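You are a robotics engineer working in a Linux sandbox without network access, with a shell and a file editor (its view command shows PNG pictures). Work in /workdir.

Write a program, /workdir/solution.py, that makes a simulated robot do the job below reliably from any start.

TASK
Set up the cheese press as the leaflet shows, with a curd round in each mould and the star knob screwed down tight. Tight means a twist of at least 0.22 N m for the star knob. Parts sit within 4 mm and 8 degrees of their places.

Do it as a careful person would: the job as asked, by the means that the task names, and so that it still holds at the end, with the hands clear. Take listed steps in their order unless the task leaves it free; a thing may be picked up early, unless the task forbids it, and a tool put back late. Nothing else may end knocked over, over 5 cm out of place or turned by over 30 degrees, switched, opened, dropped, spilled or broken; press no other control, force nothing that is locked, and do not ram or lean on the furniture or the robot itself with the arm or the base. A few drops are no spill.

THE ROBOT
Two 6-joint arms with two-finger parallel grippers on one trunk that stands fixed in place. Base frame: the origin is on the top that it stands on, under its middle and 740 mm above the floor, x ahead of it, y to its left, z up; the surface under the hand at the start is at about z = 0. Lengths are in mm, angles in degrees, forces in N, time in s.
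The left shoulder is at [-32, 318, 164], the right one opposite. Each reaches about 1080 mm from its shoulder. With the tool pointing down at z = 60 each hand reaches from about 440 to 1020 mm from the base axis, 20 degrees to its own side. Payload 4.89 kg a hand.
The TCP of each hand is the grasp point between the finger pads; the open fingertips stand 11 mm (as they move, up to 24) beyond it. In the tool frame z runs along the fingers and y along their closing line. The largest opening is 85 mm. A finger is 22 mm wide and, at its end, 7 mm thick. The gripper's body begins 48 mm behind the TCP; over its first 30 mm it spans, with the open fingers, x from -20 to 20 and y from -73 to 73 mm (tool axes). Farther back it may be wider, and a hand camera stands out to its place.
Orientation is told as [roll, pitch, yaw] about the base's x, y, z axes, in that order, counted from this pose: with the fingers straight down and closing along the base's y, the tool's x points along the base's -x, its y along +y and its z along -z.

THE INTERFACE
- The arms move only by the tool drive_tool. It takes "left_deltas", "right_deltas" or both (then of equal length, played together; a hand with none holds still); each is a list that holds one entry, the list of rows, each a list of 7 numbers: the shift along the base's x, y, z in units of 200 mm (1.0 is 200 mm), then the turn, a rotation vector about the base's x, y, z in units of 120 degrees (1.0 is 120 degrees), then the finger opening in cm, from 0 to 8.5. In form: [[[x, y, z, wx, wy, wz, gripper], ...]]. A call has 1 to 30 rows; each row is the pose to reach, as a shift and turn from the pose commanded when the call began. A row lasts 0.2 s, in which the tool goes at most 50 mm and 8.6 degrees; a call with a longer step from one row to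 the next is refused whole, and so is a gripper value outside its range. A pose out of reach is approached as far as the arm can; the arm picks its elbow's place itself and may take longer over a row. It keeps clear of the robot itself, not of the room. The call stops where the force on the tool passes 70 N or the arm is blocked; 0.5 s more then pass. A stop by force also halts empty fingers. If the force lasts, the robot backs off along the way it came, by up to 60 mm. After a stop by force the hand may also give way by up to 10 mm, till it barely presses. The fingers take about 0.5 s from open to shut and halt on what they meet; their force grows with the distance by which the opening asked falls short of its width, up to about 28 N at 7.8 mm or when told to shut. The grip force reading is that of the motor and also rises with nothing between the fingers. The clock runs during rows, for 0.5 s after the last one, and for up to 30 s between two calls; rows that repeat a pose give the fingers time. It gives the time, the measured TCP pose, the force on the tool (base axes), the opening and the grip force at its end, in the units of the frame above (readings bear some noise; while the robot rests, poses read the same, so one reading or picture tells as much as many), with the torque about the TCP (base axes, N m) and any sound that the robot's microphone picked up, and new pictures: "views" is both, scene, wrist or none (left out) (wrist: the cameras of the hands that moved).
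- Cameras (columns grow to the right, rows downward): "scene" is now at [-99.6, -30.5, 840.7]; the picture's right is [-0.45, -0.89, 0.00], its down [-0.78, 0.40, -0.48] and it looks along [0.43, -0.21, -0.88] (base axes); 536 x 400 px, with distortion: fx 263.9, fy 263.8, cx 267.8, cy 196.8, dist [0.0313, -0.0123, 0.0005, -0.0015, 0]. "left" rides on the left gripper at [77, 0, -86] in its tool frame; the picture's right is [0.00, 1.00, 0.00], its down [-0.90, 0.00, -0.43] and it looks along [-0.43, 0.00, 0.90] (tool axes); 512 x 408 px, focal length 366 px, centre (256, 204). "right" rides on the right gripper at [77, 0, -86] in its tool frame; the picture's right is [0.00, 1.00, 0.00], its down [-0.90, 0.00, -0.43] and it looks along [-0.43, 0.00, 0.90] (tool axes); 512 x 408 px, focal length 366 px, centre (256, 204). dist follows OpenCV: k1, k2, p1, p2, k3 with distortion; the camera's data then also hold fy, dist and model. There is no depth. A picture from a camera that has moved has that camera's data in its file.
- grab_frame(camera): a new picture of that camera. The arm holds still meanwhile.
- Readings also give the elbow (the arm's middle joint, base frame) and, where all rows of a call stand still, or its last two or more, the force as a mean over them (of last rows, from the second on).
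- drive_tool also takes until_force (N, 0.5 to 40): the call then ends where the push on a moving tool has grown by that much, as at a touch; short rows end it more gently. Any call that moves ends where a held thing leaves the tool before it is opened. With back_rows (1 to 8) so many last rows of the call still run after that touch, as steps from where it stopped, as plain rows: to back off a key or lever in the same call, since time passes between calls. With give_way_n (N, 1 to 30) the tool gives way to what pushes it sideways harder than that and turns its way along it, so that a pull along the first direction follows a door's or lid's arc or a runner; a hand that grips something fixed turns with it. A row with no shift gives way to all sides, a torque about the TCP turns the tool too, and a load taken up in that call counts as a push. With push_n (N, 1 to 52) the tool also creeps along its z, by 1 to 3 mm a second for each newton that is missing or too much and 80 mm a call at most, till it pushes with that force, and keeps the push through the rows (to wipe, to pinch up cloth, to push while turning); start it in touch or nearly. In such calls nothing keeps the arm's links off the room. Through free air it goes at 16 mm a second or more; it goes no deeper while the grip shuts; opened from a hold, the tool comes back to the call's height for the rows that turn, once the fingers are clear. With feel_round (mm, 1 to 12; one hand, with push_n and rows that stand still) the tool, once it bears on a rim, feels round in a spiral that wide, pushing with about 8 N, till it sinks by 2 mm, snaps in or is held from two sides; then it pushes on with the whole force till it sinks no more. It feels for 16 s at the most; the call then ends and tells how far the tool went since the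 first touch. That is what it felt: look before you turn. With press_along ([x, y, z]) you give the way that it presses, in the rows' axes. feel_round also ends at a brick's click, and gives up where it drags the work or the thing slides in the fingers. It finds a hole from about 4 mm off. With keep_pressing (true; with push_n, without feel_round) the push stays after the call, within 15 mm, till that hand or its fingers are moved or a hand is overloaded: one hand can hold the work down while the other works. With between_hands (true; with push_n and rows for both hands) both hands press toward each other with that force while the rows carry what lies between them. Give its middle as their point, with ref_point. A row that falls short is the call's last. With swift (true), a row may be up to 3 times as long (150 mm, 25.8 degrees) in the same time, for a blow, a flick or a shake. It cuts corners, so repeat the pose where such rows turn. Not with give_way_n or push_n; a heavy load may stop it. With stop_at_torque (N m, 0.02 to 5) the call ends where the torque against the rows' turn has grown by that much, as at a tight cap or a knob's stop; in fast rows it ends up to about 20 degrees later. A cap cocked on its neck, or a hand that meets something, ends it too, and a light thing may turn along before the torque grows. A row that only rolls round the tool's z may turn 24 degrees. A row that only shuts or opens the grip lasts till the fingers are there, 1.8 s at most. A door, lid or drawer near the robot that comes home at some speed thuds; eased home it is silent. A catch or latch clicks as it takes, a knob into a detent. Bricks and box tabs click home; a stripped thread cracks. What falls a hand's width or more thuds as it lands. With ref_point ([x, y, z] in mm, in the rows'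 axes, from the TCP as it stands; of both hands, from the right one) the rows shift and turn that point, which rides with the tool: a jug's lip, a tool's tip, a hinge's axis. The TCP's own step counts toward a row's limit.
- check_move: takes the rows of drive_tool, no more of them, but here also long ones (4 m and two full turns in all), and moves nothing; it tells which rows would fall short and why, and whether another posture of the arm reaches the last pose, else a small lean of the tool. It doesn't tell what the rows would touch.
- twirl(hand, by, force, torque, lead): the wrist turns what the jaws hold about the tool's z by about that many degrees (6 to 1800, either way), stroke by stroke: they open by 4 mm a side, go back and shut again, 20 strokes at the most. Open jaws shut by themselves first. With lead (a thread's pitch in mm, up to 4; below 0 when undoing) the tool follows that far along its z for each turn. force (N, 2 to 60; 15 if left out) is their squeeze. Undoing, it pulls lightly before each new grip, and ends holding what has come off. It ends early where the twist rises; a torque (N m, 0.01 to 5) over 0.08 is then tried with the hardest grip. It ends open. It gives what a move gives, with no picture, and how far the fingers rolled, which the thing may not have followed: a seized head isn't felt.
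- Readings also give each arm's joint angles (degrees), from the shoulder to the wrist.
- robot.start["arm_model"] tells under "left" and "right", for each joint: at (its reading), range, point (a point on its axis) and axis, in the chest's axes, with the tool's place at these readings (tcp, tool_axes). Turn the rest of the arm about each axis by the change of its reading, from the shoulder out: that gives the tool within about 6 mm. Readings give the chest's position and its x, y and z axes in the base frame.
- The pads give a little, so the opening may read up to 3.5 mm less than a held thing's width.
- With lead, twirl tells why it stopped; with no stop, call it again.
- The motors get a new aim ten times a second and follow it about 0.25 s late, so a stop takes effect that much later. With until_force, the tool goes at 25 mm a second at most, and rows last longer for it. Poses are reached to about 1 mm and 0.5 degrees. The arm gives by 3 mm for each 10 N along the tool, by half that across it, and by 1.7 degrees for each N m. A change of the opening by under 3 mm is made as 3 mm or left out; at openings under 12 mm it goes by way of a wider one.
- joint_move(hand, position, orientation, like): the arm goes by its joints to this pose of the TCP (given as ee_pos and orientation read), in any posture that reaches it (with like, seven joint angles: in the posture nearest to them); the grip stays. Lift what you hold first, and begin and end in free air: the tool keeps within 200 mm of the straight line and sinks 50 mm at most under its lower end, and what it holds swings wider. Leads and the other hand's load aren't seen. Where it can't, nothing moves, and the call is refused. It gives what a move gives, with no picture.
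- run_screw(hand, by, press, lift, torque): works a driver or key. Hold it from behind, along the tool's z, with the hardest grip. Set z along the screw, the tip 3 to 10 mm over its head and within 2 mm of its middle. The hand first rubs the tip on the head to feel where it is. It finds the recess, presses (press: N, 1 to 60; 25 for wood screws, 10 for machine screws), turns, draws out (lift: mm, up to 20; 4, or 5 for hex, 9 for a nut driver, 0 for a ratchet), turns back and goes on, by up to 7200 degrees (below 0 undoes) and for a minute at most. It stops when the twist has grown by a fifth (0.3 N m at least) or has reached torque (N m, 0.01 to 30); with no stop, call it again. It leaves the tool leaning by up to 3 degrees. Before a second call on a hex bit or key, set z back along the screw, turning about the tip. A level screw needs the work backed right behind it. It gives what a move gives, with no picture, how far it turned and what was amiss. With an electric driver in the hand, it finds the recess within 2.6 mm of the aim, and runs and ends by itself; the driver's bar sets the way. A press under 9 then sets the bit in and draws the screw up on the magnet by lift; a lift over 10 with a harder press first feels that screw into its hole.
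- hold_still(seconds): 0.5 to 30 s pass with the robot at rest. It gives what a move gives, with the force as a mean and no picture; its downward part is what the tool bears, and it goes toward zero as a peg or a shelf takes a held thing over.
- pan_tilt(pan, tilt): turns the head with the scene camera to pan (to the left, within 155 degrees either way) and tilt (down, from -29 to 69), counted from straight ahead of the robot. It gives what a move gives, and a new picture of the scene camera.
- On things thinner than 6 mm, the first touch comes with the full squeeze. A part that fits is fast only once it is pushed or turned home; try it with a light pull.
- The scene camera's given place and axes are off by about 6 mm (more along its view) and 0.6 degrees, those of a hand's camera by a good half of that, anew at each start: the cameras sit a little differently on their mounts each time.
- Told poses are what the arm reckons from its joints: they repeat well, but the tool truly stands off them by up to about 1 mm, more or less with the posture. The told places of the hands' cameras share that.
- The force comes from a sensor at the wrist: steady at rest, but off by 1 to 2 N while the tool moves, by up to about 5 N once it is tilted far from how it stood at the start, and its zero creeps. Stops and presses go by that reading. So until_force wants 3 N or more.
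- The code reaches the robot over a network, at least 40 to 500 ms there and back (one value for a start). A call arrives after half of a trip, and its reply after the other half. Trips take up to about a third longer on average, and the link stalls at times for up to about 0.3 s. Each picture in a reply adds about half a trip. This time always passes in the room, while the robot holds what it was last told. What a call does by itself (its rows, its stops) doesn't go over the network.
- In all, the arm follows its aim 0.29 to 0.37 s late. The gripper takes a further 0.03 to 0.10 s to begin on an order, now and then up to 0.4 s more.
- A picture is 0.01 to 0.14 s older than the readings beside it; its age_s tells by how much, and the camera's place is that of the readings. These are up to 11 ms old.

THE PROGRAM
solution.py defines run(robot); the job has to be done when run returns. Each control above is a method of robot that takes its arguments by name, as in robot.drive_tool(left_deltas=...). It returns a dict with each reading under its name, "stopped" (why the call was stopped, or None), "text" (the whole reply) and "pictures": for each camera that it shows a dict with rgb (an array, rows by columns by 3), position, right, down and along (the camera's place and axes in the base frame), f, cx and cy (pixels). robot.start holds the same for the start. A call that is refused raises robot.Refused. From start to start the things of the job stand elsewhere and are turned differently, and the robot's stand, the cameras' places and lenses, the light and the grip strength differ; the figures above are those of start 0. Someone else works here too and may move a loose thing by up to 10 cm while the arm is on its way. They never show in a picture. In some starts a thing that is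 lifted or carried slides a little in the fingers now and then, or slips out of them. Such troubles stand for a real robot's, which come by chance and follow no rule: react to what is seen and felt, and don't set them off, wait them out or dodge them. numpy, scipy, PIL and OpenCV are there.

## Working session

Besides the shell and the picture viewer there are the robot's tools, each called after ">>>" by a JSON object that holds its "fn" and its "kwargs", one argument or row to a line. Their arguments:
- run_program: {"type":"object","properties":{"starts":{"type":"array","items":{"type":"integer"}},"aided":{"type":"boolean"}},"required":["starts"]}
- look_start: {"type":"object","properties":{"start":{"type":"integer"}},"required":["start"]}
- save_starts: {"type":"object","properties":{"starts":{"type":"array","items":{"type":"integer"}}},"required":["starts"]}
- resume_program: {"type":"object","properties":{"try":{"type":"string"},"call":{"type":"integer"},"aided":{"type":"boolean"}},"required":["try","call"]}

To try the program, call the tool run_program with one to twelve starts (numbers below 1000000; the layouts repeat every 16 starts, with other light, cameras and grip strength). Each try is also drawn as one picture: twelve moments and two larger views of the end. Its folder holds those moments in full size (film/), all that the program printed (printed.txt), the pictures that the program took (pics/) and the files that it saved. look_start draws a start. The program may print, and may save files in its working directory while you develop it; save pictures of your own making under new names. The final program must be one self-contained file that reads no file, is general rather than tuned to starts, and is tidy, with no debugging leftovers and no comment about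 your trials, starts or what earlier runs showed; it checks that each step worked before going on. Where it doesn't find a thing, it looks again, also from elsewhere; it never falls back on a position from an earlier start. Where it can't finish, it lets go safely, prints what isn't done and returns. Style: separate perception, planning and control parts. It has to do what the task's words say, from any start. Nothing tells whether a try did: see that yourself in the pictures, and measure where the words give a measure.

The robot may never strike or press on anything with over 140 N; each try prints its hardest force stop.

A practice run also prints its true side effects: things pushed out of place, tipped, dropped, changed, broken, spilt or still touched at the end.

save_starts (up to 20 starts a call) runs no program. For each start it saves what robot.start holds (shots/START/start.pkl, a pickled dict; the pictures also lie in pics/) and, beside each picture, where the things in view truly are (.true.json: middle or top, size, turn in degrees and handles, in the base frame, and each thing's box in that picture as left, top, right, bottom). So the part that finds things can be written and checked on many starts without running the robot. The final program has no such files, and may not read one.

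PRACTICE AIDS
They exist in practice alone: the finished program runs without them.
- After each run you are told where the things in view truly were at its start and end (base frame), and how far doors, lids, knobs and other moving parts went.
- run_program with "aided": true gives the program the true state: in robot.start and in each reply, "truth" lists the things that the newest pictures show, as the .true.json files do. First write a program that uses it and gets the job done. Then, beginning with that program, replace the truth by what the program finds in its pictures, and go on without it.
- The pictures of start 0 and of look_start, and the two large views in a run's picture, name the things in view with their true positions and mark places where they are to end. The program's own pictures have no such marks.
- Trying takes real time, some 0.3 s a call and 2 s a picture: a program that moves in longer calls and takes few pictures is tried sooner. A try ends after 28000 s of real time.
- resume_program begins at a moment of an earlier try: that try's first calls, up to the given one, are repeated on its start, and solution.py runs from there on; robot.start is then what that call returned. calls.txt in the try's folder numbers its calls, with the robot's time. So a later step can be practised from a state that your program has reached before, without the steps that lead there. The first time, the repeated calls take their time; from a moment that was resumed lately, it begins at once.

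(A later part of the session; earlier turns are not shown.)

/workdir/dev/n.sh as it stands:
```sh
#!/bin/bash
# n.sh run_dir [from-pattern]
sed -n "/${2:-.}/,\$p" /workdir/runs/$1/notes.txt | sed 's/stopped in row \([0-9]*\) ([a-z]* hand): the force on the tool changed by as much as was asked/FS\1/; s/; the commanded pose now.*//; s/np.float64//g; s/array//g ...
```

>>> {"fn": "run_program", "kwargs": {
  "starts": [0,1,3,4,10,14]
}}

```text
start 0: the program ran to its end; ended at 852 s after 323 calls; force stops 0; side effects: none; picture: runs/019_start0/film.png
truly, at the start (base frame, mm): drip pan middle [60.0, -118.0, 12.0], turned 53.0 degrees; cheese mould middle [268.0, -57.0, 28.0], turned -157.0 degrees; curd round middle [384.0, -526.0, 29.0], turned -169.0 degrees; wooden follower middle [420.0, -155.0, 26.0], turned 22.0 degrees; cheese mould middle [303.0, 35.0, 28.0], turned 138.0 degrees; curd round middle [690.0, -471.0, 23.0], turned 179.0 degrees; wooden follower middle [597.0, -561.0, 26.0], turned 71.0 degrees; press bar middle [358.0, -102.0, 8.0], turned 38.0 degrees; press spring middle [362.0, -217.0, 15.0], turned -99.0 degrees; thrust washer middle [436.0, -573.0, 11.0], turned -108.0 degrees; star knob middle [465.0, -336.0, 11.0], turned -60.0 degrees; cheese slate middle [399.0, -516.0, 3.0], turned -40.0 degrees; leaflet middle [705.0, -54.0, 133.0], turned -45.0 degrees; drying board middle [561.0, -376.0, 14.0], turned -35.0 degrees; press base middle [271.0, -294.0, 91.0], turned -45.0 degrees
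truly, at the end (base frame, mm): drip pan middle [270.0, -293.0, 37.0], turned -46.0 degrees; cheese mould middle [234.0, -256.0, 57.0], turned -128.0 degrees; wooden follower middle [235.0, -256.0, 104.0], turned 7.0 degrees; cheese mould middle [306.0, -329.0, 57.0], turned 110.0 degrees; curd round middle [306.0, -328.0, 55.0], turned -121.0 degrees; wooden follower middle [307.0, -330.0, 104.0], turned 115.0 degrees; press bar middle [272.0, -294.0, 120.0], turned -46.0 degrees; press spring middle [271.0, -292.0, 143.0], turned -85.0 degrees; star knob middle [271.0, -293.0, 178.0], turned 157.0 degrees; press base middle [271.0, -293.0, 91.0], turned -45.0 degrees; cheese slate middle [399.0, -516.0, 3.0], turned -40.0 degrees; drying board middle [561.0, -375.0, 14.0], turned -35.0 degrees
A viewpoint was left out: there is no free way for the left arm.
Trying again: the mould is not between the fingers.
Done.

start 1: the program ran to its end; ended at 961 s after 392 calls; force stops 0; side effects: none; picture: runs/019_start1/film.png
truly, at the start (base frame, mm): drip pan middle [32.0, -204.0, 12.0], turned -123.0 degrees; cheese mould middle [386.0, -204.0, 28.0], turned 121.0 degrees; wooden follower middle [357.0, -455.0, 26.0], turned -46.0 degrees; cheese mould middle [230.0, -20.0, 28.0], turned 175.0 degrees; curd round middle [296.0, -609.0, 26.0], turned -36.0 degrees; wooden follower middle [695.0, -275.0, 26.0], turned 32.0 degrees; press bar middle [358.0, -68.0, 8.0], turned -142.0 degrees; press spring middle [429.0, -102.0, 15.0], turned -50.0 degrees; thrust washer middle [522.0, -216.0, 5.0], turned 44.0 degrees; star knob middle [541.0, -562.0, 11.0], turned -142.0 degrees; leaflet middle [558.0, 143.0, 133.0], turned -33.0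 degrees; cheese slate middle [313.0, -550.0, 3.0], turned -39.0 degrees
truly, at the end (base frame, mm): drip pan middle [270.0, -294.0, 37.0], turned -45.0 degrees; cheese mould middle [234.0, -257.0, 57.0], turned 61.0 degrees; wooden follower middle [308.0, -332.0, 104.0], turned 14.0 degrees; cheese mould middle [307.0, -331.0, 57.0], turned -131.0 degrees; wooden follower middle [234.0, -257.0, 104.0], turned 47.0 degrees; press bar middle [271.0, -295.0, 120.0], turned -46.0 degrees; press spring middle [272.0, -295.0, 143.0], turned -72.0 degrees; thrust washer middle [271.0, -294.0, 163.0], turned 29.0 degrees; star knob middle [271.0, -294.0, 178.0], turned 113.0 degrees; press base middle [271.0, -294.0, 91.0], turned -45.0 degrees; cheese slate middle [313.0, -550.0, 3.0], turned -39.0 degrees; drying board middle [547.0, -400.0, 14.0], turned -45.0 degrees
A viewpoint was left out: the left arm did not get through.
A rest was left out: the left arm was stopped: stopped in row 5 (left hand): the arm was blocked (upper arm on something outside); the commanded pose is now the measured one.
A rest was left out: the left arm was stopped: stopped in row 4 (left hand): the arm was blocked (upper arm on something outside); the commanded pose is now the measured one.
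A rest was left out: there is no free way for the right arm.
A rest was left out: there is no free way for the right arm.
A rest was left out: there is no free way for the right arm.
Trying again: the right arm was stopped: stopped in row 3 (right hand): the held thing left the tool; the commanded pose is now the measured one.
Trying again: the curd has slipped out of the fingers.
Trying again: the curd sits badly in the fingers.
Trying again: the curd sits badly in the fingers.
Trying again: the curd sits badly in the fingers.
Trying again: the right arm was stopped: stopped in row 5 (right hand): the held thing left the tool; the commanded pose is now the measured one.
Trying again: the bar has slipped out of the fingers.
Trying again: the right arm was stopped: stopped in row 6 (right hand): the held thing left the tool; the commanded pose is now the measured one.
Trying again: the bar has slipped out of the fingers.
Done.

start 3: the program ran to its end; ended at 919 s after 325 calls; force stops 0; side effects: none; picture: runs/019_start3/film.png
truly, at the start (base frame, mm): drip pan middle [71.0, -96.0, 12.0], turned 53.0 degrees; cheese mould middle [347.0, -108.0, 28.0], turned -162.0 degrees; curd round middle [316.0, -572.0, 23.0], turned -156.0 degrees; wooden follower middle [534.0, -185.0, 26.0], turned -33.0 degrees; cheese mould middle [251.0, -17.0, 28.0], turned 33.0 degrees; curd round middle [604.0, -240.0, 23.0], turned 176.0 degrees; wooden follower middle [392.0, -523.0, 26.0], turned 79.0 degrees; press spring middle [400.0, -428.0, 9.0], turned 137.0 degrees; thrust washer middle [518.0, -328.0, 13.0], turned -144.0 degrees; star knob middle [644.0, -449.0, 11.0], turned 92.0 degrees; leaflet middle [567.0, 105.0, 133.0], turned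 -27.0 degrees; cheese slate middle [444.0, -392.0, 3.0], turned -42.0 degrees; drying board middle [510.0, -289.0, 14.0], turned -48.0 degrees; press base middle [272.0, -223.0, 91.0], turned -45.0 degrees
truly, at the end (base frame, mm): drip pan middle [270.0, -223.0, 37.0], turned -45.0 degrees; cheese mould middle [233.0, -187.0, 57.0], turned -130.0 degrees; wooden follower middle [308.0, -261.0, 104.0], turned -48.0 degrees; cheese mould middle [308.0, -260.0, 57.0], turned 4.0 degrees; curd round middle [309.0, -261.0, 56.0], turned 161.0 degrees; wooden follower middle [233.0, -187.0, 104.0], turned 139.0 degrees; press bar middle [272.0, -224.0, 120.0], turned -45.0 degrees; press spring middle [271.0, -225.0, 143.0], turned 178.0 degrees; thrust washer middle [271.0, -224.0, 163.0], turned 107.0 degrees; star knob middle [271.0, -224.0, 178.0], turned 2.0 degrees; press base middle [271.0, -223.0, 91.0], turned -45.0 degrees; cheese slate middle [444.0, -392.0, 3.0], turned -42.0 degrees; drying board middle [510.0, -289.0, 14.0], turned -48.0 degrees
Trying again: the hand was stopped on its way to the pan.
Done.

start 4: the program ran to its end; ended at 852 s after 354 calls; force stops 0; side effects: none; picture: runs/019_start4/film.png
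truly, at the start (base frame, mm): drip pan middle [2.0, -222.0, 12.0], turned -95.0 degrees; cheese mould middle [197.0, -98.0, 28.0], turned -13.0 degrees; curd round middle [415.0, -482.0, 23.0], turned 100.0 degrees; cheese mould middle [225.0, 15.0, 28.0], turned 166.0 degrees; curd round middle [273.0, -589.0, 29.0], turned 14.0 degrees; wooden follower middle [606.0, -307.0, 26.0], turned 175.0 degrees; press bar middle [378.0, -244.0, 8.0], turned -39.0 degrees; press spring middle [424.0, -160.0, 15.0], turned -94.0 degrees; thrust washer middle [458.0, -399.0, 5.0], turned 71.0 degrees; star knob middle [513.0, -333.0, 19.0], turned 140.0 degrees; leaflet middle [609.0, 33.0, 133.0], turned -60.0 degrees; cheese slate middle [277.0, -535.0, 3.0], turned -54.0 degrees; press base middle [272.0, -294.0, 91.0], turned -45.0 degrees; drying board middle [568.0, -399.0, 14.0], turned -45.0 degrees
truly, at the end (base frame, mm): drip pan middle [271.0, -295.0, 37.0], turned -45.0 degrees; cheese mould middle [307.0, -332.0, 57.0], turned -43.0 degrees; curd round middle [305.0, -332.0, 55.0], turned 177.0 degrees; wooden follower middle [235.0, -257.0, 105.0], turned 111.0 degrees; cheese mould middle [235.0, -258.0, 57.0], turned -105.0 degrees; curd round middle [237.0, -259.0, 56.0], turned -43.0 degrees; wooden follower middle [307.0, -332.0, 104.0], turned 171.0 degrees; press bar middle [271.0, -294.0, 120.0], turned -46.0 degrees; press spring middle [270.0, -295.0, 143.0], turned -99.0 degrees; star knob middle [271.0, -294.0, 178.0], turned 91.0 degrees; press base middle [271.0, -294.0, 91.0], turned -45.0 degrees; cheese slate middle [277.0, -535.0, 3.0], turned -54.0 degrees; drying board middle [568.0, -399.0, 14.0], turned -45.0 degrees
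Trying again: the left arm was stopped: stopped in row 6 (left hand): the held thing left the tool; the commanded pose is now the measured one.
Trying again: the mould has slipped out of the fingers.
Trying again: the curd sits badly in the fingers.
Trying again: the curd sits badly in the fingers.
Trying again: the right arm was stopped: stopped in row 6 (right hand): the held thing left the tool; the commanded pose is now the measured one.
Trying again: the washer has slipped out of the fingers.
Trying again: the right arm fell short.
Trying again: the right arm fell short.
Trying again: the right arm fell short.
Trying again: the right arm fell short.
Trying again: the right arm fell short.
Trying again: the right arm fell short.
Trying again: the right arm fell short.
Trying again: the right arm fell short.
Trying again: the right arm fell short.
Trying again: the right arm fell short.
Not done: the knob could not be fitted.

start 10: the program ran to its end; ended at 758 s after 323 calls; force stops 0; side effects: none; picture: runs/019_start10/film.png
truly, at the start (base frame, mm): drip pan middle [25.0, 169.0, 12.0], turned -179.0 degrees; cheese mould middle [451.0, -135.0, 28.0], turned -152.0 degrees; wooden follower middle [279.0, -220.0, 26.0], turned -90.0 degrees; cheese mould middle [327.0, 200.0, 28.0], turned -83.0 degrees; curd round middle [547.0, -311.0, 23.0], turned -106.0 degrees; wooden follower middle [-4.0, -181.0, 26.0], turned 55.0 degrees; press bar middle [355.0, -44.0, 8.0], turned -91.0 degrees; thrust washer middle [426.0, -337.0, 5.0], turned 5.0 degrees; leaflet middle [754.0, -12.0, 133.0], turned -85.0 degrees; drying board middle [354.0, -320.0, 14.0], turned -90.0 degrees; press base middle [234.0, -50.0, 91.0], turned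 -90.0 degrees; cheese slate middle [194.0, -288.0, 3.0], turned -90.0 degrees
truly, at the end (base frame, mm): drip pan middle [234.0, -50.0, 37.0], turned 89.0 degrees; cheese mould middle [233.0, -102.0, 57.0], turned 88.0 degrees; wooden follower middle [234.0, -102.0, 104.0], turned -75.0 degrees; cheese mould middle [235.0, 2.0, 57.0], turned 67.0 degrees; wooden follower middle [235.0, 2.0, 104.0], turned 40.0 degrees; press bar middle [234.0, -49.0, 120.0], turned -91.0 degrees; press spring middle [234.0, -51.0, 143.0], turned 89.0 degrees; star knob middle [233.0, -49.0, 178.0], turned 156.0 degrees; press base middle [233.0, -49.0, 91.0], turned -91.0 degrees; cheese slate middle [194.0, -288.0, 3.0], turned -90.0 degrees; drying board middle [354.0, -320.0, 14.0], turned -90.0 degrees
Trying again: the hand was stopped on its way to the pan.
Trying again: the pan is not where it was seen.
Trying again: the spring is not between the fingers.
Done.

start 14: the program ran to its end; ended at 522 s after 258 calls; force stops 0; side effects: none; picture: runs/019_start14/film.png
truly, at the start (base frame, mm): drip pan middle [206.0, 220.0, 12.0], turned -88.0 degrees; cheese mould middle [437.0, 268.0, 28.0], turned 53.0 degrees; wooden follower middle [449.0, -284.0, 26.0], turned -44.0 degrees; cheese mould middle [49.0, 187.0, 28.0], turned -79.0 degrees; wooden follower middle [422.0, -190.0, 26.0], turned 86.0 degrees; press bar middle [417.0, 26.0, 8.0], turned 34.0 degrees; press spring middle [276.0, -362.0, 9.0], turned 91.0 degrees; thrust washer middle [199.0, -315.0, 11.0], turned 29.0 degrees; star knob middle [28.0, -148.0, 11.0], turned -158.0 degrees; leaflet middle [723.0, -71.0, 133.0], turned -70.0 degrees; press base middle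 [234.0, -50.0, 91.0], turned -90.0 degrees; drying board middle [333.0, -311.0, 14.0], turned -90.0 degrees
truly, at the end (base frame, mm): drip pan middle [234.0, -50.0, 37.0], turned -90.0 degrees; cheese mould middle [234.0, 3.0, 57.0], turned -37.0 degrees; wooden follower middle [234.0, 2.0, 105.0], turned -29.0 degrees; cheese mould middle [234.0, -102.0, 57.0], turned -154.0 degrees; wooden follower middle [234.0, -102.0, 105.0], turned 102.0 degrees; press bar middle [233.0, -50.0, 121.0], turned 90.0 degrees; press spring middle [276.0, -362.0, 9.0], turned 91.0 degrees; thrust washer middle [199.0, -315.0, 11.0], turned 29.0 degrees; star knob middle [28.0, -148.0, 11.0], turned -158.0 degrees; press base middle [234.0, -50.0, 91.0], turned -90.0 degrees; drying board middle [333.0, -311.0, 14.0], turned -90.0 degrees; cheese slate middle [212.0, -336.0, 3.0], turned -96.0 degrees
Trying again: the right arm was stopped: stopped in row 6 (right hand): the held thing left the tool; the commanded pose is now the measured one.
Trying again: the curd has slipped out of the fingers.
Trying again: the left arm fell short.
Trying again: no hand can take the spring.
Trying again: no hand can take the spring.
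Trying again: no hand can take the spring.
Trying again: no hand can take the spring.
Trying again: no hand can take the spring.
Trying again: no hand can take the spring.
Trying again: no hand can take the spring.
Trying again: no hand can take the spring.
Trying again: no hand can take the spring.
Trying again: no hand can take the spring.
Not done: the spring could not be fitted.
```

```bash
cd /workdir; dev/n.sh 019_start1 | head -24 | cut -c1-260; echo; dev/n.sh 019_start1 | grep -n -B3 -A22 "held thing left" | cut -c1-170 | sed 's/^[0-9]*[-:]//' | head -120
```

```text
13@28 text: ['left hand out of reach, approached as far as the arm can: row 6 (row 6: the arm would meet the other arm; short by 7.0 mm and 1.0 degrees)']
13@28 fell short left [89.3 28.1 54.1 60.1 100.9 -25.3] [-93.5 -14.9 103.8 88.9 89.9 -93.5] [88.1 28.6 53.5 60.5 102.9 -29.4]
14@29 text: ['left hand out of reach, approached as far as the arm can: row 1 (row 1: the arm would meet the other arm; short by 6.0 mm and 1.0 degrees)']
14@29 fell short left [89.3 28. 54.2 60.2 101. -25.2] [-93.5 -14.9 103.8 88.9 89.9 -93.5] [88.1 28.6 53.5 60.5 102.9 -29.4]
15@30 text: ['left hand out of reach, approached as far as the arm can: row 1 (row 1: the arm would meet the other arm; short by 7.0 mm and 1.0 degrees)']
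15@30 fell short left [89.3 28. 54.2 60.2 101. -25.2] [-93.5 -14.9 103.8 88.9 89.9 -93.5] [88.1 28.6 53.5 60.5 102.9 -29.4]
15@30 PRINT A viewpoint was left out: the left arm did not get through.
42@104 text: ['the left upper arm leant on something, up to 5 N']
43@104 rest left [-128. -5. 40. 35. 90. -62.9] -84
44@106 play {} z 404.6 F [-0.3, 0.1, 0.2] T [-0.02, -0.03, 0.0] w 85.2 0.1 stopped in row 5 (left hand): the arm was blocked (upper arm on something outside); the commanded pose is now the measured on
44@106 PRINT A rest was left out: the left arm was stopped: stopped in row 5 (left hand): the arm was blocked (upper arm on something outside); the commanded pose is now the measured one.
44@106 rest left [-160. -22. 62. 40. 90. -62.9] -84
45@107 play {} z 430.8 F [-2.1, 0.9, -0.1] T [-0.09, -0.19, 0.04] w 85.2 0.2 stopped in row 4 (left hand): the arm was blocked (upper arm on something outside); the commanded pose is now the measured 
45@107 PRINT A rest was left out: the left arm was stopped: stopped in row 4 (left hand): the arm was blocked (upper arm on something outside); the commanded pose is now the measured one.
45@107 rest left [0. -22. 62. 40. 90. -62.9] -84
46@112 text: ['the left upper arm leant on something, up to 55 N', 'hardest press of base, trunk or arm so far: 79 N', 'stops so far: 2']
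47@117 text: ['hardest press of base, trunk or arm so far: 79 N', 'stops so far: 2']
49@119 text: ['hardest press of base, trunk or arm so far: 79 N', 'stops so far: 2']
51@122 text: ['hardest press of base, trunk or arm so far: 79 N', 'stops so far: 2']
53@127 text: ['hardest press of base, trunk or arm so far: 79 N', 'stops so far: 2']
55@133 text: ['hardest press of base, trunk or arm so far: 79 N', 'stops so far: 2']
57@161 text: ['hardest press of base, trunk or arm so far: 79 N', 'stops so far: 2']
58@162 text: ['hardest press of base, trunk or arm so far: 79 N', 'stops so far: 2']
60@165 text: ['hardest press of base, trunk or arm so far: 79 N', 'stops so far: 2']

149@368 text: ['hardest press of base, trunk or arm so far: 79 N', 'stops so far: 2']
150@372 text: ['hardest press of base, trunk or arm so far: 79 N', 'stops so far: 2']
151@372 down 0.77 [0.1 -0.4 0.6]
152@374 grip {} z 58.7 F [1.5, 0.3, -0.3] T [-0.04, 0.2, 0.01] w 42.0 6.1 stopped in row 1 (right hand): the held thing left the tool; the commanded pose is now the m
153@375 play {} z 107.3 F [0.8, 0.0, 0.5] T [-0.04, 0.08, 0.0] w 40.5 0.1 stopped in row 3 (right hand): the held thing left the tool; the commanded pose is now the m
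153@375 PRINT Trying again: the right arm was stopped: stopped in row 3 (right hand): the held thing left the tool; the commanded pose is now the measured one.
154@377 text: ['hardest press of base, trunk or arm so far: 79 N', 'stops so far: 2']
155@377 held [0.12, 0.04] 16 0.12 [1.3 0.2 0. ] [-0. -0. -0.] 40.5
155@377 PRINT Trying again: the curd has slipped out of the fingers.
156@377 placed 0.0 [0. 0. 0.] [0. 0. 0.]
157@381 text: ['hardest press of base, trunk or arm so far: 79 N', 'stops so far: 2']
159@382 text: ['hardest press of base, trunk or arm so far: 79 N', 'stops so far: 2']
161@385 text: ['hardest press of base, trunk or arm so far: 79 N', 'stops so far: 2']
162@385 find 150.0 right 3 []
162@385 plan curd right 0 -1 10 62
163@389 text: ['hardest press of base, trunk or arm so far: 79 N', 'stops so far: 2']
164@389 locate curd [(0.6), (0.75)]
164@389 hover curd 4.3 [299.1 -606.2 2.8] 10.3
165@390 text: ['hardest press of base, trunk or arm so far: 79 N', 'stops so far: 2']
166@395 text: ['hardest press of base, trunk or arm so far: 79 N', 'stops so far: 2']
167@395 down 0.8 [-0.1 -0.3 1.4]
168@397 grip {} z 59.1 F [0.2, 0.1, 4.0] T [-0.01, 0.11, 0.04] w 40.0 5.1 
168@397 text: ['hardest press of base, trunk or arm so far: 79 N', 'stops so far: 2']
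169@398 text: ['hardest press of base, trunk or arm so far: 79 N', 'stops so far: 2']
170@398 held [0.71, 0.71] 2 0.71 [-0.2 -0.1 -0.1] [0.1 -0. -0. ] 39.6
171@404 text: ['hardest press of base, trunk or arm so far: 79 N', 'stops so far: 2']
172@404 held [0.41, 0.66] 2 0.66 [-1.2 0.7 6.2] [-0.4 -0.8 -0. ] 39.6
172@404 guides [0.9] [([-1. , 0.1, 0.2])]
-
189@433 text: ['hardest press of base, trunk or arm so far: 79 N', 'stops so far: 2']
190@437 text: ['hardest press of base, trunk or arm so far: 79 N', 'stops so far: 2']
191@437 down 0.75 [-0.4 0. 1.7]
192@440 grip {} z 53.4 F [1.4, 0.9, 0.6] T [-0.15, 0.18, 0.0] w 42.0 2.6 stopped in row 1 (right hand): the held thing left the tool; the commanded pose is now the me
193@442 text: ['hardest press of base, trunk or arm so far: 79 N', 'stops so far: 2']
194@442 held [0.52, 0.54] 16 0.54 [-0.7 -0.5 -1.8] [0.9 -0.2 0. ] 41.7
194@442 PRINT Trying again: the curd sits badly in the fingers.
195@442 held [0.64, 0.54] 2 0.64 [-0.1 0.1 0. ] [-0. 0. 0.] 41.7
195@442 PRINT Trying again: the curd sits badly in the fingers.
196@442 held [0.65, 0.54] 2 0.65 [0.1 0. 0. ] [-0. 0. 0.] 41.7
196@442 PRINT Trying again: the curd sits badly in the fingers.
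197@447 text: ['hardest press of base, trunk or arm so far: 79 N', 'stops so far: 2']
198@447 held [0.68, 0.64] 2 0.68 [0.7 -0.7 -0. ] [-0. 0. 0.] 41.7
199@448 text: ['hardest press of base, trunk or arm so far: 79 N', 'stops so far: 2']
200@452 text: ['hardest press of base, trunk or arm so far: 79 N', 'stops so far: 2']
201@455 text: ['hardest press of base, trunk or arm so far: 79 N', 'stops so far: 2']
202@456 grip {} z 53.0 F [0.9, -0.7, 0.6] T [0.09, 0.12, 0.01] w 56.8 0.1 
202@456 text: ['hardest press of base, trunk or arm so far: 79 N', 'stops so far: 2']
203@458 text: ['hardest press of base, trunk or arm so far: 79 N', 'stops so far: 2']
204@458 placed 0.0 [0. 0. 0.] [0. 0. 0.]
204@458 plan curd right 0 1 30 73
205@460 text: ['hardest press of base, trunk or arm so far: 79 N', 'stops so far: 2']
206@460 locate curd [(0.67), (0.65)]
206@460 hover curd 1.1 [169.2 -70.6 -0.4] 0.0
207@461 text: ['hardest press of base, trunk or arm so far: 79 N', 'stops so far: 2']
208@466 text: ['hardest press of base, trunk or arm so far: 79 N', 'stops so far: 2']
-
270@565 text: ['hardest press of base, trunk or arm so far: 79 N', 'stops so far: 2']
271@567 text: ['hardest press of base, trunk or arm so far: 79 N', 'stops so far: 2']
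272@567 held [0.79, 0.76] 2 0.79 [-0.1 -0.5 -0.1] [0. -0.1 -0. ] 34.0
273@568 play {} z 163.5 F [0.8, -0.2, 0.1] T [-0.03, 0.14, -0.02] w 23.6 0.1 stopped in row 5 (right hand): the held thing left the tool; the commanded pose is now th
273@568 PRINT Trying again: the right arm was stopped: stopped in row 5 (right hand): the held thing left the tool; the commanded pose is now the measured one.
274@568 held [0.11, 0.0] 16 0.11 [0.6 0.2 -0. ] [0. -0. -0.4] 23.6
274@568 PRINT Trying again: the bar has slipped out of the fingers.
275@568 placed 0.0 [0. 0. 0.] [0. 0. 0.]
276@573 text: ['hardest press of base, trunk or arm so far: 79 N', 'stops so far: 2']
278@575 text: ['hardest press of base, trunk or arm so far: 79 N', 'stops so far: 2']
280@577 text: ['hardest press of base, trunk or arm so far: 79 N', 'stops so far: 2']
282@579 text: ['hardest press of base, trunk or arm so far: 79 N', 'stops so far: 2']
283@579 find 150.0 right 4 []
283@579 plan bar right 0 0 30 60
284@582 text: ['hardest press of base, trunk or arm so far: 79 N', 'stops so far: 2']
285@582 locate bar [(0.93)]
285@582 hover bar 2.6 [361.1 -87.1 0.8] 0.0
286@584 text: ['hardest press of base, trunk or arm so far: 79 N', 'stops so far: 2']
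287@588 text: ['hardest press of base, trunk or arm so far: 79 N', 'stops so far: 2']
288@588 down 0.92 [-0.2 -0.3 0.9]
289@590 grip {} z 30.4 F [0.3, -0.1, 0.8] T [-0.04, 0.08, 0.0] w 34.0 23.7 
289@590 text: ['hardest press of base, trunk or arm so far: 79 N', 'stops so far: 2']
290@592 play {} z 124.9 F [0.0, 0.0, -0.1] T [-0.02, 0.02, -0.04] w 23.6 0.0 stopped in row 6 (right hand): the held thing left the tool; the commanded pose is now th
290@592 PRINT Trying again: the right arm was stopped: stopped in row 6 (right hand): the held thing left the tool; the commanded pose is now the measured one.
291@593 text: ['hardest press of base, trunk or arm so far: 79 N', 'stops so far: 2']
292@593 held [0.15, 0.02] 16 0.15 [-0. -1.7 -0. ] [-0. -0. 0.9] 23.6
292@593 PRINT Trying again: the bar has slipped out of the fingers.
293@593 placed 0.0 [0. 0. 0.] [0. 0. 0.]
294@598 text: ['hardest press of base, trunk or arm so far: 79 N', 'stops so far: 2']
296@600 text: ['hardest press of base, trunk or arm so far: 79 N', 'stops so far: 2']
298@602 text: ['hardest press of base, trunk or arm so far: 79 N', 'stops so far: 2']
299@602 find 150.0 right 3 []
299@602 plan bar right 0 0 13 60
300@605 text: ['hardest press of base, trunk or arm so far: 79 N', 'stops so far: 2']
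301@605 locate bar [(0.93)]
301@605 hover bar 2.5 [385.9 -112.7 0.9] 0.0
302@606 text: ['hardest press of base, trunk or arm so far: 79 N', 'stops so far: 2']
303@610 text: ['hardest press of base, trunk or arm so far: 79 N', 'stops so far: 2']
304@610 down 0.92 [0.4 0.1 0.9]
305@612 grip {} z 30.7 F [0.8, 0.6, 0.8] T [-0.12, 0.15, 0.0] w 34.0 23.4 
305@612 text: ['hardest press of base, trunk or arm so far: 79 N', 'stops so far: 2']
306@614 text: ['hardest press of base, trunk or arm so far: 79 N', 'stops so far: 2']
307@614 held [0.72, 0.76] 2 0.76 [0.5 0.3 -1.3] [0.7 -0.1 -0. ] 34.0
308@617 text: ['hardest press of base, trunk or arm so far: 79 N', 'stops so far: 2']
309@617 held [0.86, 0.78] 2 0.86 [-0.3 -0.5 0.1] [-0. 0. 0.1] 34.0
309@617 guides [0.8 0.8 0.7] [([-1.3, -0.6, -0.1]), ([0.2, -1. , 0.3]), ([-0.2, -0.7, 0.3])]
```

```bash
cd /workdir; ls; ls dev dev/src runs | head -100; wc -l dev/src/*
```

```text
dev
pics
runs
shots
solution.py
start0
view
dev:
aid.py
aid_truth.py
build.py
cal10.pkl
cal15.pkl
cal8.pkl
cam.py
data.py
e_orbit.py
e_survey.py
ed.py
fake.py
kin0.py
layouts.py
log.py
mktruth.py
mont.py
n.sh
ov.py
probe.py
show.py
snap.py
sol.py
src
t1.py
t10.py
t2.py
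t3.py
t4.py
t5.py
t6.py
t7.py
t8.py
t9.py
tmp.py
x.sh
xctl.py
xlib.py

dev/src:
00_head.py
05_shapes.py
10_view.py
12_fit.py
14_search.py
16_stock.py
20_kin.py
25_room.py
27_survey.py
30_grasp.py
32_press.py
40_control.py
45_moves.py
50_scout.py
55_handle.py
60_job.py

runs:
002_start8
003_start8
004_start8
005_start8
006_start8
007_start8
008_start8
009_start0
009_start11
009_start5
009_start8
010_start1
010_start10
010_start12
010_start13
010_start14
010_start15
010_start2
010_start3
010_start4
010_start6
010_start7
010_start9
011_start10
011_start15
011_start8
012_start13
012_start14
012_start2
012_start8
013_start11
013_start13
013_start2
013_start4
013_start5
013_start8
014_start11
015_start11
016_start8
017_start8
018_start8
   92 dev/src/00_head.py
  149 dev/src/05_shapes.py
  169 dev/src/10_view.py
  131 dev/src/12_fit.py
  146 dev/src/14_search.py
  156 dev/src/16_stock.py
  125 dev/src/20_kin.py
  142 dev/src/25_room.py
   81 dev/src/27_survey.py
  156 dev/src/30_grasp.py
   44 dev/src/32_press.py
  102 dev/src/40_control.py
   61 dev/src/45_moves.py
   72 dev/src/50_scout.py
  195 dev/src/55_handle.py
  105 dev/src/60_job.py
 1926 total
```

```bash
cd /workdir/dev; cat src/00_head.py src/20_kin.py src/25_room.py
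```

```text
"""Sets up the cheese press as its leaflet shows."""
from functools import cached_property
from types import SimpleNamespace

import cv2
import numpy as np
from numpy.linalg import inv as inverse
from scipy import ndimage
from scipy.sparse.csgraph import dijkstra
from scipy.spatial import cKDTree
from scipy.spatial.transform import Rotation

HANDS = ("left", "right")
OTHER = {"left": "right", "right": "left"}
UP = np.array([0.0, 0.0, 1.0])
WIDE_OPEN = 85.0


class Trouble(Exception):
    """A step did not go as planned."""


class FellShort(Trouble):
    """An arm did not get to where it was sent."""


# =============================================================================
# GEOMETRY: poses are 4 x 4 matrices in the base frame, in mm
# =============================================================================

def dot(a, b):
    return np.einsum("...i,...i->...", a, b)


def unit(v):
    return v / np.sqrt(dot(v, v))[..., None]


def wrapped(degrees, period=360.0):
    return (degrees + period / 2) % period - period / 2


def shift(x=0.0, y=0.0, z=0.0):
    pose = np.eye(4)
    pose[:3, 3] = x, y, z
    return pose


def turn(x=0.0, y=0.0, z=0.0):
    """A turn by a rotation vector given in degrees."""
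    pose = np.eye(4)
    pose[:3, :3] = cv2.Rodrigues(np.radians([x, y, z], dtype=float))[0]
    return pose


def turn_between(start, end):
    """The rotation vector, in degrees and base axes, that takes one pose's axes to another's."""
    return Rotation.from_matrix(end[..., :3, :3] @ np.swapaxes(start[..., :3, :3], -1, -2)).as_rotvec(degrees=True)


def moved(pose, points):
    if pose.ndim == 2:
        return (np.reshape(points, (-1, 3)) @ pose[:3, :3].T + pose[:3, 3]).reshape(np.shape(points))
    return np.einsum("...ij,...j->...i", pose[..., :3, :3], points) + pose[..., :3, 3]


def standing(x, y, z=0.0, yaw=0.0):
    return shift(x, y, z) @ turn(z=yaw)


def yaw_of(pose):
    return np.degrees(np.arctan2(pose[1, 0], pose[0, 0]))


def tilt_of(pose):
    return np.degrees(np.arccos(np.clip(pose[2, 2], -1, 1)))


def pointing_down(yaw=0.0, tilt=0.0):
    """Tool axes with the camera facing along yaw; a tilt about the closing line raises the camera."""
    return turn(z=yaw) @ turn(y=tilt) @ np.diag([-1.0, 1.0, -1.0, 1.0])


def steps_between(start, end, length=45.0, angle=8.0):
    """Evenly spaced poses along the straight way from one pose (left out) to another."""
    travel, swing = end[:3, 3] - start[:3, 3], turn_between(start, end)
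    count = int(max(1, np.ceil(np.linalg.norm(travel) / length), np.ceil(np.linalg.norm(swing) / angle)))
    shares = np.arange(1, count + 1)[:, None] / count
    poses = np.tile(np.eye(4), (count, 1, 1))
    poses[:, :3, :3] = Rotation.from_rotvec(shares * swing, degrees=True).as_matrix() @ start[:3, :3]
    poses[:, :3, 3] = start[:3, 3] + shares * travel
    return poses
# =============================================================================
# PLANNING: arm kinematics and clearances
# =============================================================================

FOOT = {"left": np.array([60.0, 420.0, 164.0]), "right": np.array([60.0, -420.0, 164.0])}
SIDE = {"left": -1.0, "right": 1.0}
UPPER_ARM, FOREARM, WRIST_ASIDE, WRIST_AHEAD, WRIST_TO_TCP = 425.0, 392.0, 134.0, 100.0, 242.1
JOINT_LOW = np.array([-167.0, -92.0, 8.0, -63.0, 15.0, -172.0])
JOINT_HIGH = np.array([167.0, 109.0, 162.5, 270.0, 165.0, 172.0])


def arm_skeleton(hand, joints):
    """Joint centres, link directions and the tool pose for rows of six joint angles."""
    q = np.radians(np.atleast_2d(joints))
    side = SIDE[hand]
    cos, sin = np.cos(q[:, :1] * side), np.sin(q[:, :1] * side)
    ahead = np.hstack([cos, sin, 0 * cos])
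    aside = side * np.hstack([-sin, cos, 0 * cos])
    lean, bend = q[:, 1:2], q[:, 1:2] + q[:, 2:3]
    pitch = bend - q[:, 3:4]
    elbow = FOOT[hand] + UPPER_ARM * (ahead * np.sin(lean) + UP * np.cos(lean))
    wrist = elbow + FOREARM * (ahead * np.sin(bend) + UP * np.cos(bend))
    out = ahead * np.cos(pitch) - UP * np.sin(pitch)
    back = ahead * np.sin(pitch) + UP * np.cos(pitch)
    z = aside * np.cos(q[:, 4:5]) - back * np.sin(q[:, 4:5])
    roll = side * q[:, 5:6]
    x = -out * np.cos(roll) - np.cross(z, out) * np.sin(roll)
    knuckle = wrist + WRIST_ASIDE * aside + WRIST_AHEAD * out
    tool = np.tile(np.eye(4), (len(q), 1, 1))
    tool[:, :3, :] = np.stack([x, np.cross(z, x), z, knuckle + WRIST_TO_TCP * z], axis=-1)
    return SimpleNamespace(aside=aside, elbow=elbow, wrist=wrist, out=out, knuckle=knuckle, tool=tool)


def tool_poses(hand, joints):
    return arm_skeleton(hand, joints).tool


def joint_angles(hand, tools):
    """Elbow-up joint angles for tool poses; rows of NaN where a pose is out of reach."""
    tools = np.reshape(tools, (-1, 4, 4))
    side = SIDE[hand]
    x, z = tools[:, :3, 0], tools[:, :3, 2]
    knuckle = tools[:, :3, 3] - WRIST_TO_TCP * z - FOOT[hand]
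    with np.errstate(invalid="ignore", divide="ignore"):
        heading = np.arctan2(knuckle[:, 1], knuckle[:, 0])
        heading -= side * np.arcsin(WRIST_ASIDE / np.hypot(knuckle[:, 0], knuckle[:, 1]))
        ahead = np.stack([np.cos(heading), np.sin(heading), 0 * heading], axis=1)
        aside = side * np.cross(UP, ahead)
        swing = np.arccos(np.clip(dot(z, aside), -1, 1))
        pitch = np.arctan2(-dot(z, ahead), -z[:, 2])
        out = ahead * np.cos(pitch)[:, None] - UP * np.sin(pitch)[:, None]
        wrist = knuckle - WRIST_AHEAD * out
        reach, height = dot(wrist, ahead), wrist[:, 2]
        elbow = np.arccos((reach ** 2 + height ** 2 - UPPER_ARM ** 2 - FOREARM ** 2) / (2 * UPPER_ARM * FOREARM))
        lean = np.arctan2(reach, height) - np.arctan2(FOREARM * np.sin(elbow), UPPER_ARM + FOREARM * np.cos(elbow))
        roll = np.arctan2(-dot(x, np.cross(z, out)), -dot(x, out))
        q = np.degrees(np.stack([side * heading, lean, elbow, lean + elbow - pitch, swing, side * roll], axis=1))
        q[:, 0] = wrapped(q[:, 0])
        q[~((q >= JOINT_LOW) & (q <= JOINT_HIGH)).all(axis=1)] = np.nan
    return q


def arm_capsules(hand, joints, opening=WIDE_OPEN, load=None):
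    """Both ends and the radii of capsules round an arm: seven for its links, then those of its hand and load."""
    s = arm_skeleton(hand, joints)
    foot = np.broadcast_to(FOOT[hand], s.elbow.shape)
    links = [(foot - 140 * UP, foot + 20 * UP, 66),
             (foot + 38 * s.aside, foot + 158 * s.aside, 61),
             (foot + 138 * s.aside, s.elbow + 138 * s.aside, 52),
             (s.elbow + 27 * s.aside, s.elbow + 150 * s.aside, 58),
             (s.elbow + 7 * s.aside, s.wrist + 7 * s.aside, 40),
             (s.wrist - 13 * s.aside, s.wrist + 127 * s.aside, 41),
             (s.knuckle - 110 * s.out, s.knuckle + 10 * s.out, 41)]
    half = opening / 2
    carried = [((0, 0, -262), (0, 0, -110), 42), ((0, -50, -70), (0, 50, -70), 24),
               ((0, -half - 12, -32), (0, half + 12, -32), 21), ((0, -half, 8), (0, half, 8), 16),
               ((35, 0, -116), (81, 0, -99), 21), ((-42, 0, -110), (-42, 0, -92), 22)]
    for one, other, radius in carried + ([load.capsule()] if load else []):
        links.append((moved(s.tool, np.array(one, float)), moved(s.tool, np.array(other, float)), radius))
    ones, others, radii = zip(*links)
    return np.stack(ones, axis=1), np.stack(others, axis=1), np.array(radii, float)


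def segment_gaps(a0, a1, b0, b1):
    """Shortest distances between two sets of line segments."""
    u, v, w = a1 - a0, b1 - b0, a0 - b0
    uu, uv, vv, uw, vw = dot(u, u) + 1e-9, dot(u, v), dot(v, v) + 1e-9, dot(u, w), dot(v, w)
    s = np.clip((uv * vw - vv * uw) / (uu * vv - uv ** 2 + 1e-6), 0, 1)
    t = np.clip((uv * s + vw) / vv, 0, 1)
    s = np.clip((uv * t - uw) / uu, 0, 1)
    return np.linalg.norm(w + s[..., None] * u - t[..., None] * v, axis=-1)


def capsule_gaps(first, second):
    """Per row, the least gap between any capsule of the first set and any of the second."""
    (a0, a1, ra), (b0, b1, rb) = first, second
    gaps = segment_gaps(a0[..., :, None, :], a1[..., :, None, :], b0[..., None, :, :], b1[..., None, :, :])
    return (gaps - ra[:, None] - rb[None, :]).min(axis=(-2, -1))


def some(capsules, which):
    return capsules[0][..., which, :], capsules[1][..., which, :], capsules[2][which]


def spheres(capsules):
    """Centres and radii of spheres that fill capsules."""
    ones, others, radii = capsules
    counts = np.ceil(np.linalg.norm(ones[0] - others[0], axis=-1) / (0.8 * radii)).astype(int) + 1
    which = np.repeat(np.arange(len(radii)), counts)
    shares = np.concatenate([np.linspace(0, 1, count) for count in counts])[:, None]
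    return ones[:, which] + shares * (others - ones)[:, which], radii[which]


def body_gaps(hand, arm):
    """Per row, the least gap of an arm's capsules to each other and to the other arm's foot."""
    other_foot = some(arm_capsules(OTHER[hand], np.zeros(6)), slice(0, 1))
    return np.min([capsule_gaps(some(arm, slice(6, None)), some(arm, slice(0, 3))),
                   capsule_gaps(some(arm, slice(8, None)), some(arm, slice(4, 5))),
                   capsule_gaps(some(arm, slice(3, None)), other_foot)], axis=0)


def arm_gaps(hand, joints, other_arm):
    """Per row of joints, the gap between that arm, less its foot, and the other arm in any of its postures."""
    ones, others, radii = some(arm_capsules(hand, joints), slice(1, None))
    return capsule_gaps((ones[:, None], others[:, None], radii), some(other_arm, slice(1, None))).min(axis=1)


HIGH_TRAVEL, LOW_TRAVEL = 290.0, 70.0


class Room:
    """What is known of the surroundings: the table's edges, the things on it and other clutter."""

    def __init__(self, edges):
        self.edges = edges
        self.things = []
        self.clutter = np.zeros((0, 3))
        self.bare_cells = np.zeros((0, 2))
        self.travel_height = HIGH_TRAVEL

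    def all(self, kind):
        return [thing for thing in self.things if thing.kind == kind]

    def obstacles(self, without=()):
        points = [thing.points() for thing in self.things if thing not in without]
        return cKDTree(np.vstack(points + [self.clutter, MAST_SKIN]))

    def within_edges(self, points):
        return self.edges[:, 2] - points[..., :2] @ self.edges[:, :2].T

    def wall_gaps(self, points):
        """A wall is assumed at each edge of the table; behind the robot it is assumed farther out."""
        return (self.within_edges(points) + 300 * (self.edges[:, 0] < -0.3)).min(axis=-1)

    def floor(self, points):
        """The least height for free travel; beyond the table there may be furniture."""
        return np.where(self.within_edges(points).min(axis=-1) > -60, self.travel_height, HIGH_TRAVEL)


class Space:
    """Where one arm may go. Its methods give margins in mm; below zero a posture is ruled out."""

    def __init__(self, room, hand, without=(), other_joints=None):
        self.room, self.hand = room, hand
        self.obstacles = room.obstacles(without)
        self.other_arm = None if other_joints is None else arm_capsules(OTHER[hand], other_joints)

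    def margins(self, arm, bulky):
        """Margins of an arm's capsules, of which only the bulky ones are compared with things on the table."""
        centres, radii = spheres(some(arm, slice(1, None)))
        margins = [body_gaps(self.hand, arm) - 22, capsule_gaps(some(arm, slice(2, None)), MAST_CAPSULES) - 14,
                   (self.room.wall_gaps(centres) - radii).min(axis=1) - 35]
        if self.other_arm is not None:
            margins.append(capsule_gaps(some(arm, slice(1, None)), self.other_arm) - 32)
        centres, radii = spheres(some(arm, bulky))
        gaps = self.obstacles.query(centres, distance_upper_bound=120.0)[0] - radii
        margins += [gaps.min(axis=1) - 10, (centres[..., 2] - radii).min(axis=1) - 15]
        return np.min(margins, axis=0).clip(None, 30)

    def travel_margins(self, joints, opening=WIDE_OPEN, load=None):
        """Margins for moving freely, well above the loose things."""
        joints = np.atleast_2d(joints)
        reachable = np.isfinite(joints).all(axis=1)
        arm = arm_capsules(self.hand, np.nan_to_num(joints), opening, load)
        ones, others, radii = some(arm, slice(4, None))
        heights = np.min([(ends[..., 2] - radii - self.room.floor(ends)).min(axis=1) for ends in (ones, others)], axis=0)
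        return np.where(reachable, np.minimum(self.margins(arm, slice(1, None)), heights), -1e3)

    def hand_gap(self, tools, slabs):
        """The least gap, over some poses, between the hand's true shape and what it could come down on."""
        corners = np.vstack([at_height(outline(slab, 50.0)[0], z) for slab in slabs for z in slab[5:7]])
        gap = 30.0
        for tool in tools:
            lowest = moved(tool, corners)[:, 2].min()
            near = self.obstacles.data[self.obstacles.query_ball_point(moved(tool, -85 * UP), 135.0)]
            near = moved(inverse(tool), near[near[:, 2] > lowest - 0.8])
            gap = slab_distance(near, slabs).min(initial=gap) if lowest > 0.5 else -1.0
            if gap < 0:
                break
        return gap

    def load_gap(self, tools, load):
        """The least gap, over some poses, between what the hand holds and anything else."""
        points = moved(tools[:, None], load.points())
        return min(30.0, self.obstacles.query(points, distance_upper_bound=30.0)[0].min())

    def route(self, start, goal, opening=WIDE_OPEN, load=None, caution=0.0):
        """Postures to pass through in straight joint moves, from one posture to another, with a margin to spare."""
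        ends = np.array([start, goal])
        slack = np.minimum(self.travel_margins(ends, opening, load) - caution, 0) - 1

        def free(one, other):
            joints = np.linspace(one, other, int(joint_distance(one, other) / 15) + 2)
            near_end = joint_distance(joints[:, None], ends) < 150
            return (self.travel_margins(joints, opening, load) >= caution + (near_end * slack).min(axis=1)).all()

        if free(start, goal):
            return ends
        random = np.random.default_rng()
        raised = [joint_angles(self.hand, shift(z=z) @ tool_poses(self.hand, ends)) for z in (50, 100, 170, 250)]
        for count, spread, headings in ((80, 1.0, 0), (0, 0.0, 2), (0, 0.0, 5), (150, 1.5, 3), (400, 2.5, 5)):
            nodes = start + random.uniform(-0.1, 1.1, (count, 1)) * (goal - start)
            folds = folded(np.linspace(start[0], goal[0], headings), np.linspace(start[5], goal[5], min(headings, 3)))
            nodes = np.vstack([nodes + spread * random.normal(size=(count, 4)) @ DETOURS, folds, *raised])
            nodes = nodes[((nodes >= JOINT_LOW) & (nodes <= JOINT_HIGH)).all(axis=1)]
            nodes = np.vstack([ends, nodes[self.travel_margins(nodes, opening, load) > caution + 4]])
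            chain = shortest_chain(nodes, free, patience=100 + 60 * headings)
            if chain is not None:
                return nodes[chain]
        raise Trouble(f"there is no free way for the {self.hand} arm")


FOLDS = ((0, 90), (-12, 100), (-22, 62), (-24, 90), (-35, 115), (-5, 40))
DETOURS = np.array([[25.0, 0, 0, 0, 0, 0], [0, 16, 0, 16, 0, 0], [0, 0, 18, 18, 0, 0], [0, 0, 0, 0, 0, 40]])


def folded(headings, rolls):
    """Postures with the hand drawn in and high, pointing down."""
    return np.reshape([[heading, lean, bend, lean + bend, 90.0, roll]
                       for heading in headings for roll in rolls for lean, bend in FOLDS], (-1, 6))


def joint_distance(one, other):
    """Roughly how far, in mm, some part of the arm goes between two postures."""
    return np.linalg.norm((one - other) * (13.0, 13.0, 10.0, 6.0, 5.0, 3.0), axis=-1)


def shortest_chain(nodes, free, patience):
    """Indices of a short chain of free steps from the first node to the second; steps are checked on demand."""
    lengths = joint_distance(nodes[:, None], nodes) + 60
    checked = set()
    for _ in range(patience):
        before = dijkstra(lengths, indices=0, return_predecessors=True)[1]
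        chain = [1]
        while chain[0] > 0:
            chain.insert(0, before[chain[0]])
        if chain[0] < 0:
            return None
        steps = [step for step in zip(chain, chain[1:]) if step not in checked]
        for one, other in steps:
            if not free(nodes[one], nodes[other]):
                lengths[one, other] = lengths[other, one] = 0
                break
            checked.add((one, other))
        else:
            return chain
    return None
```

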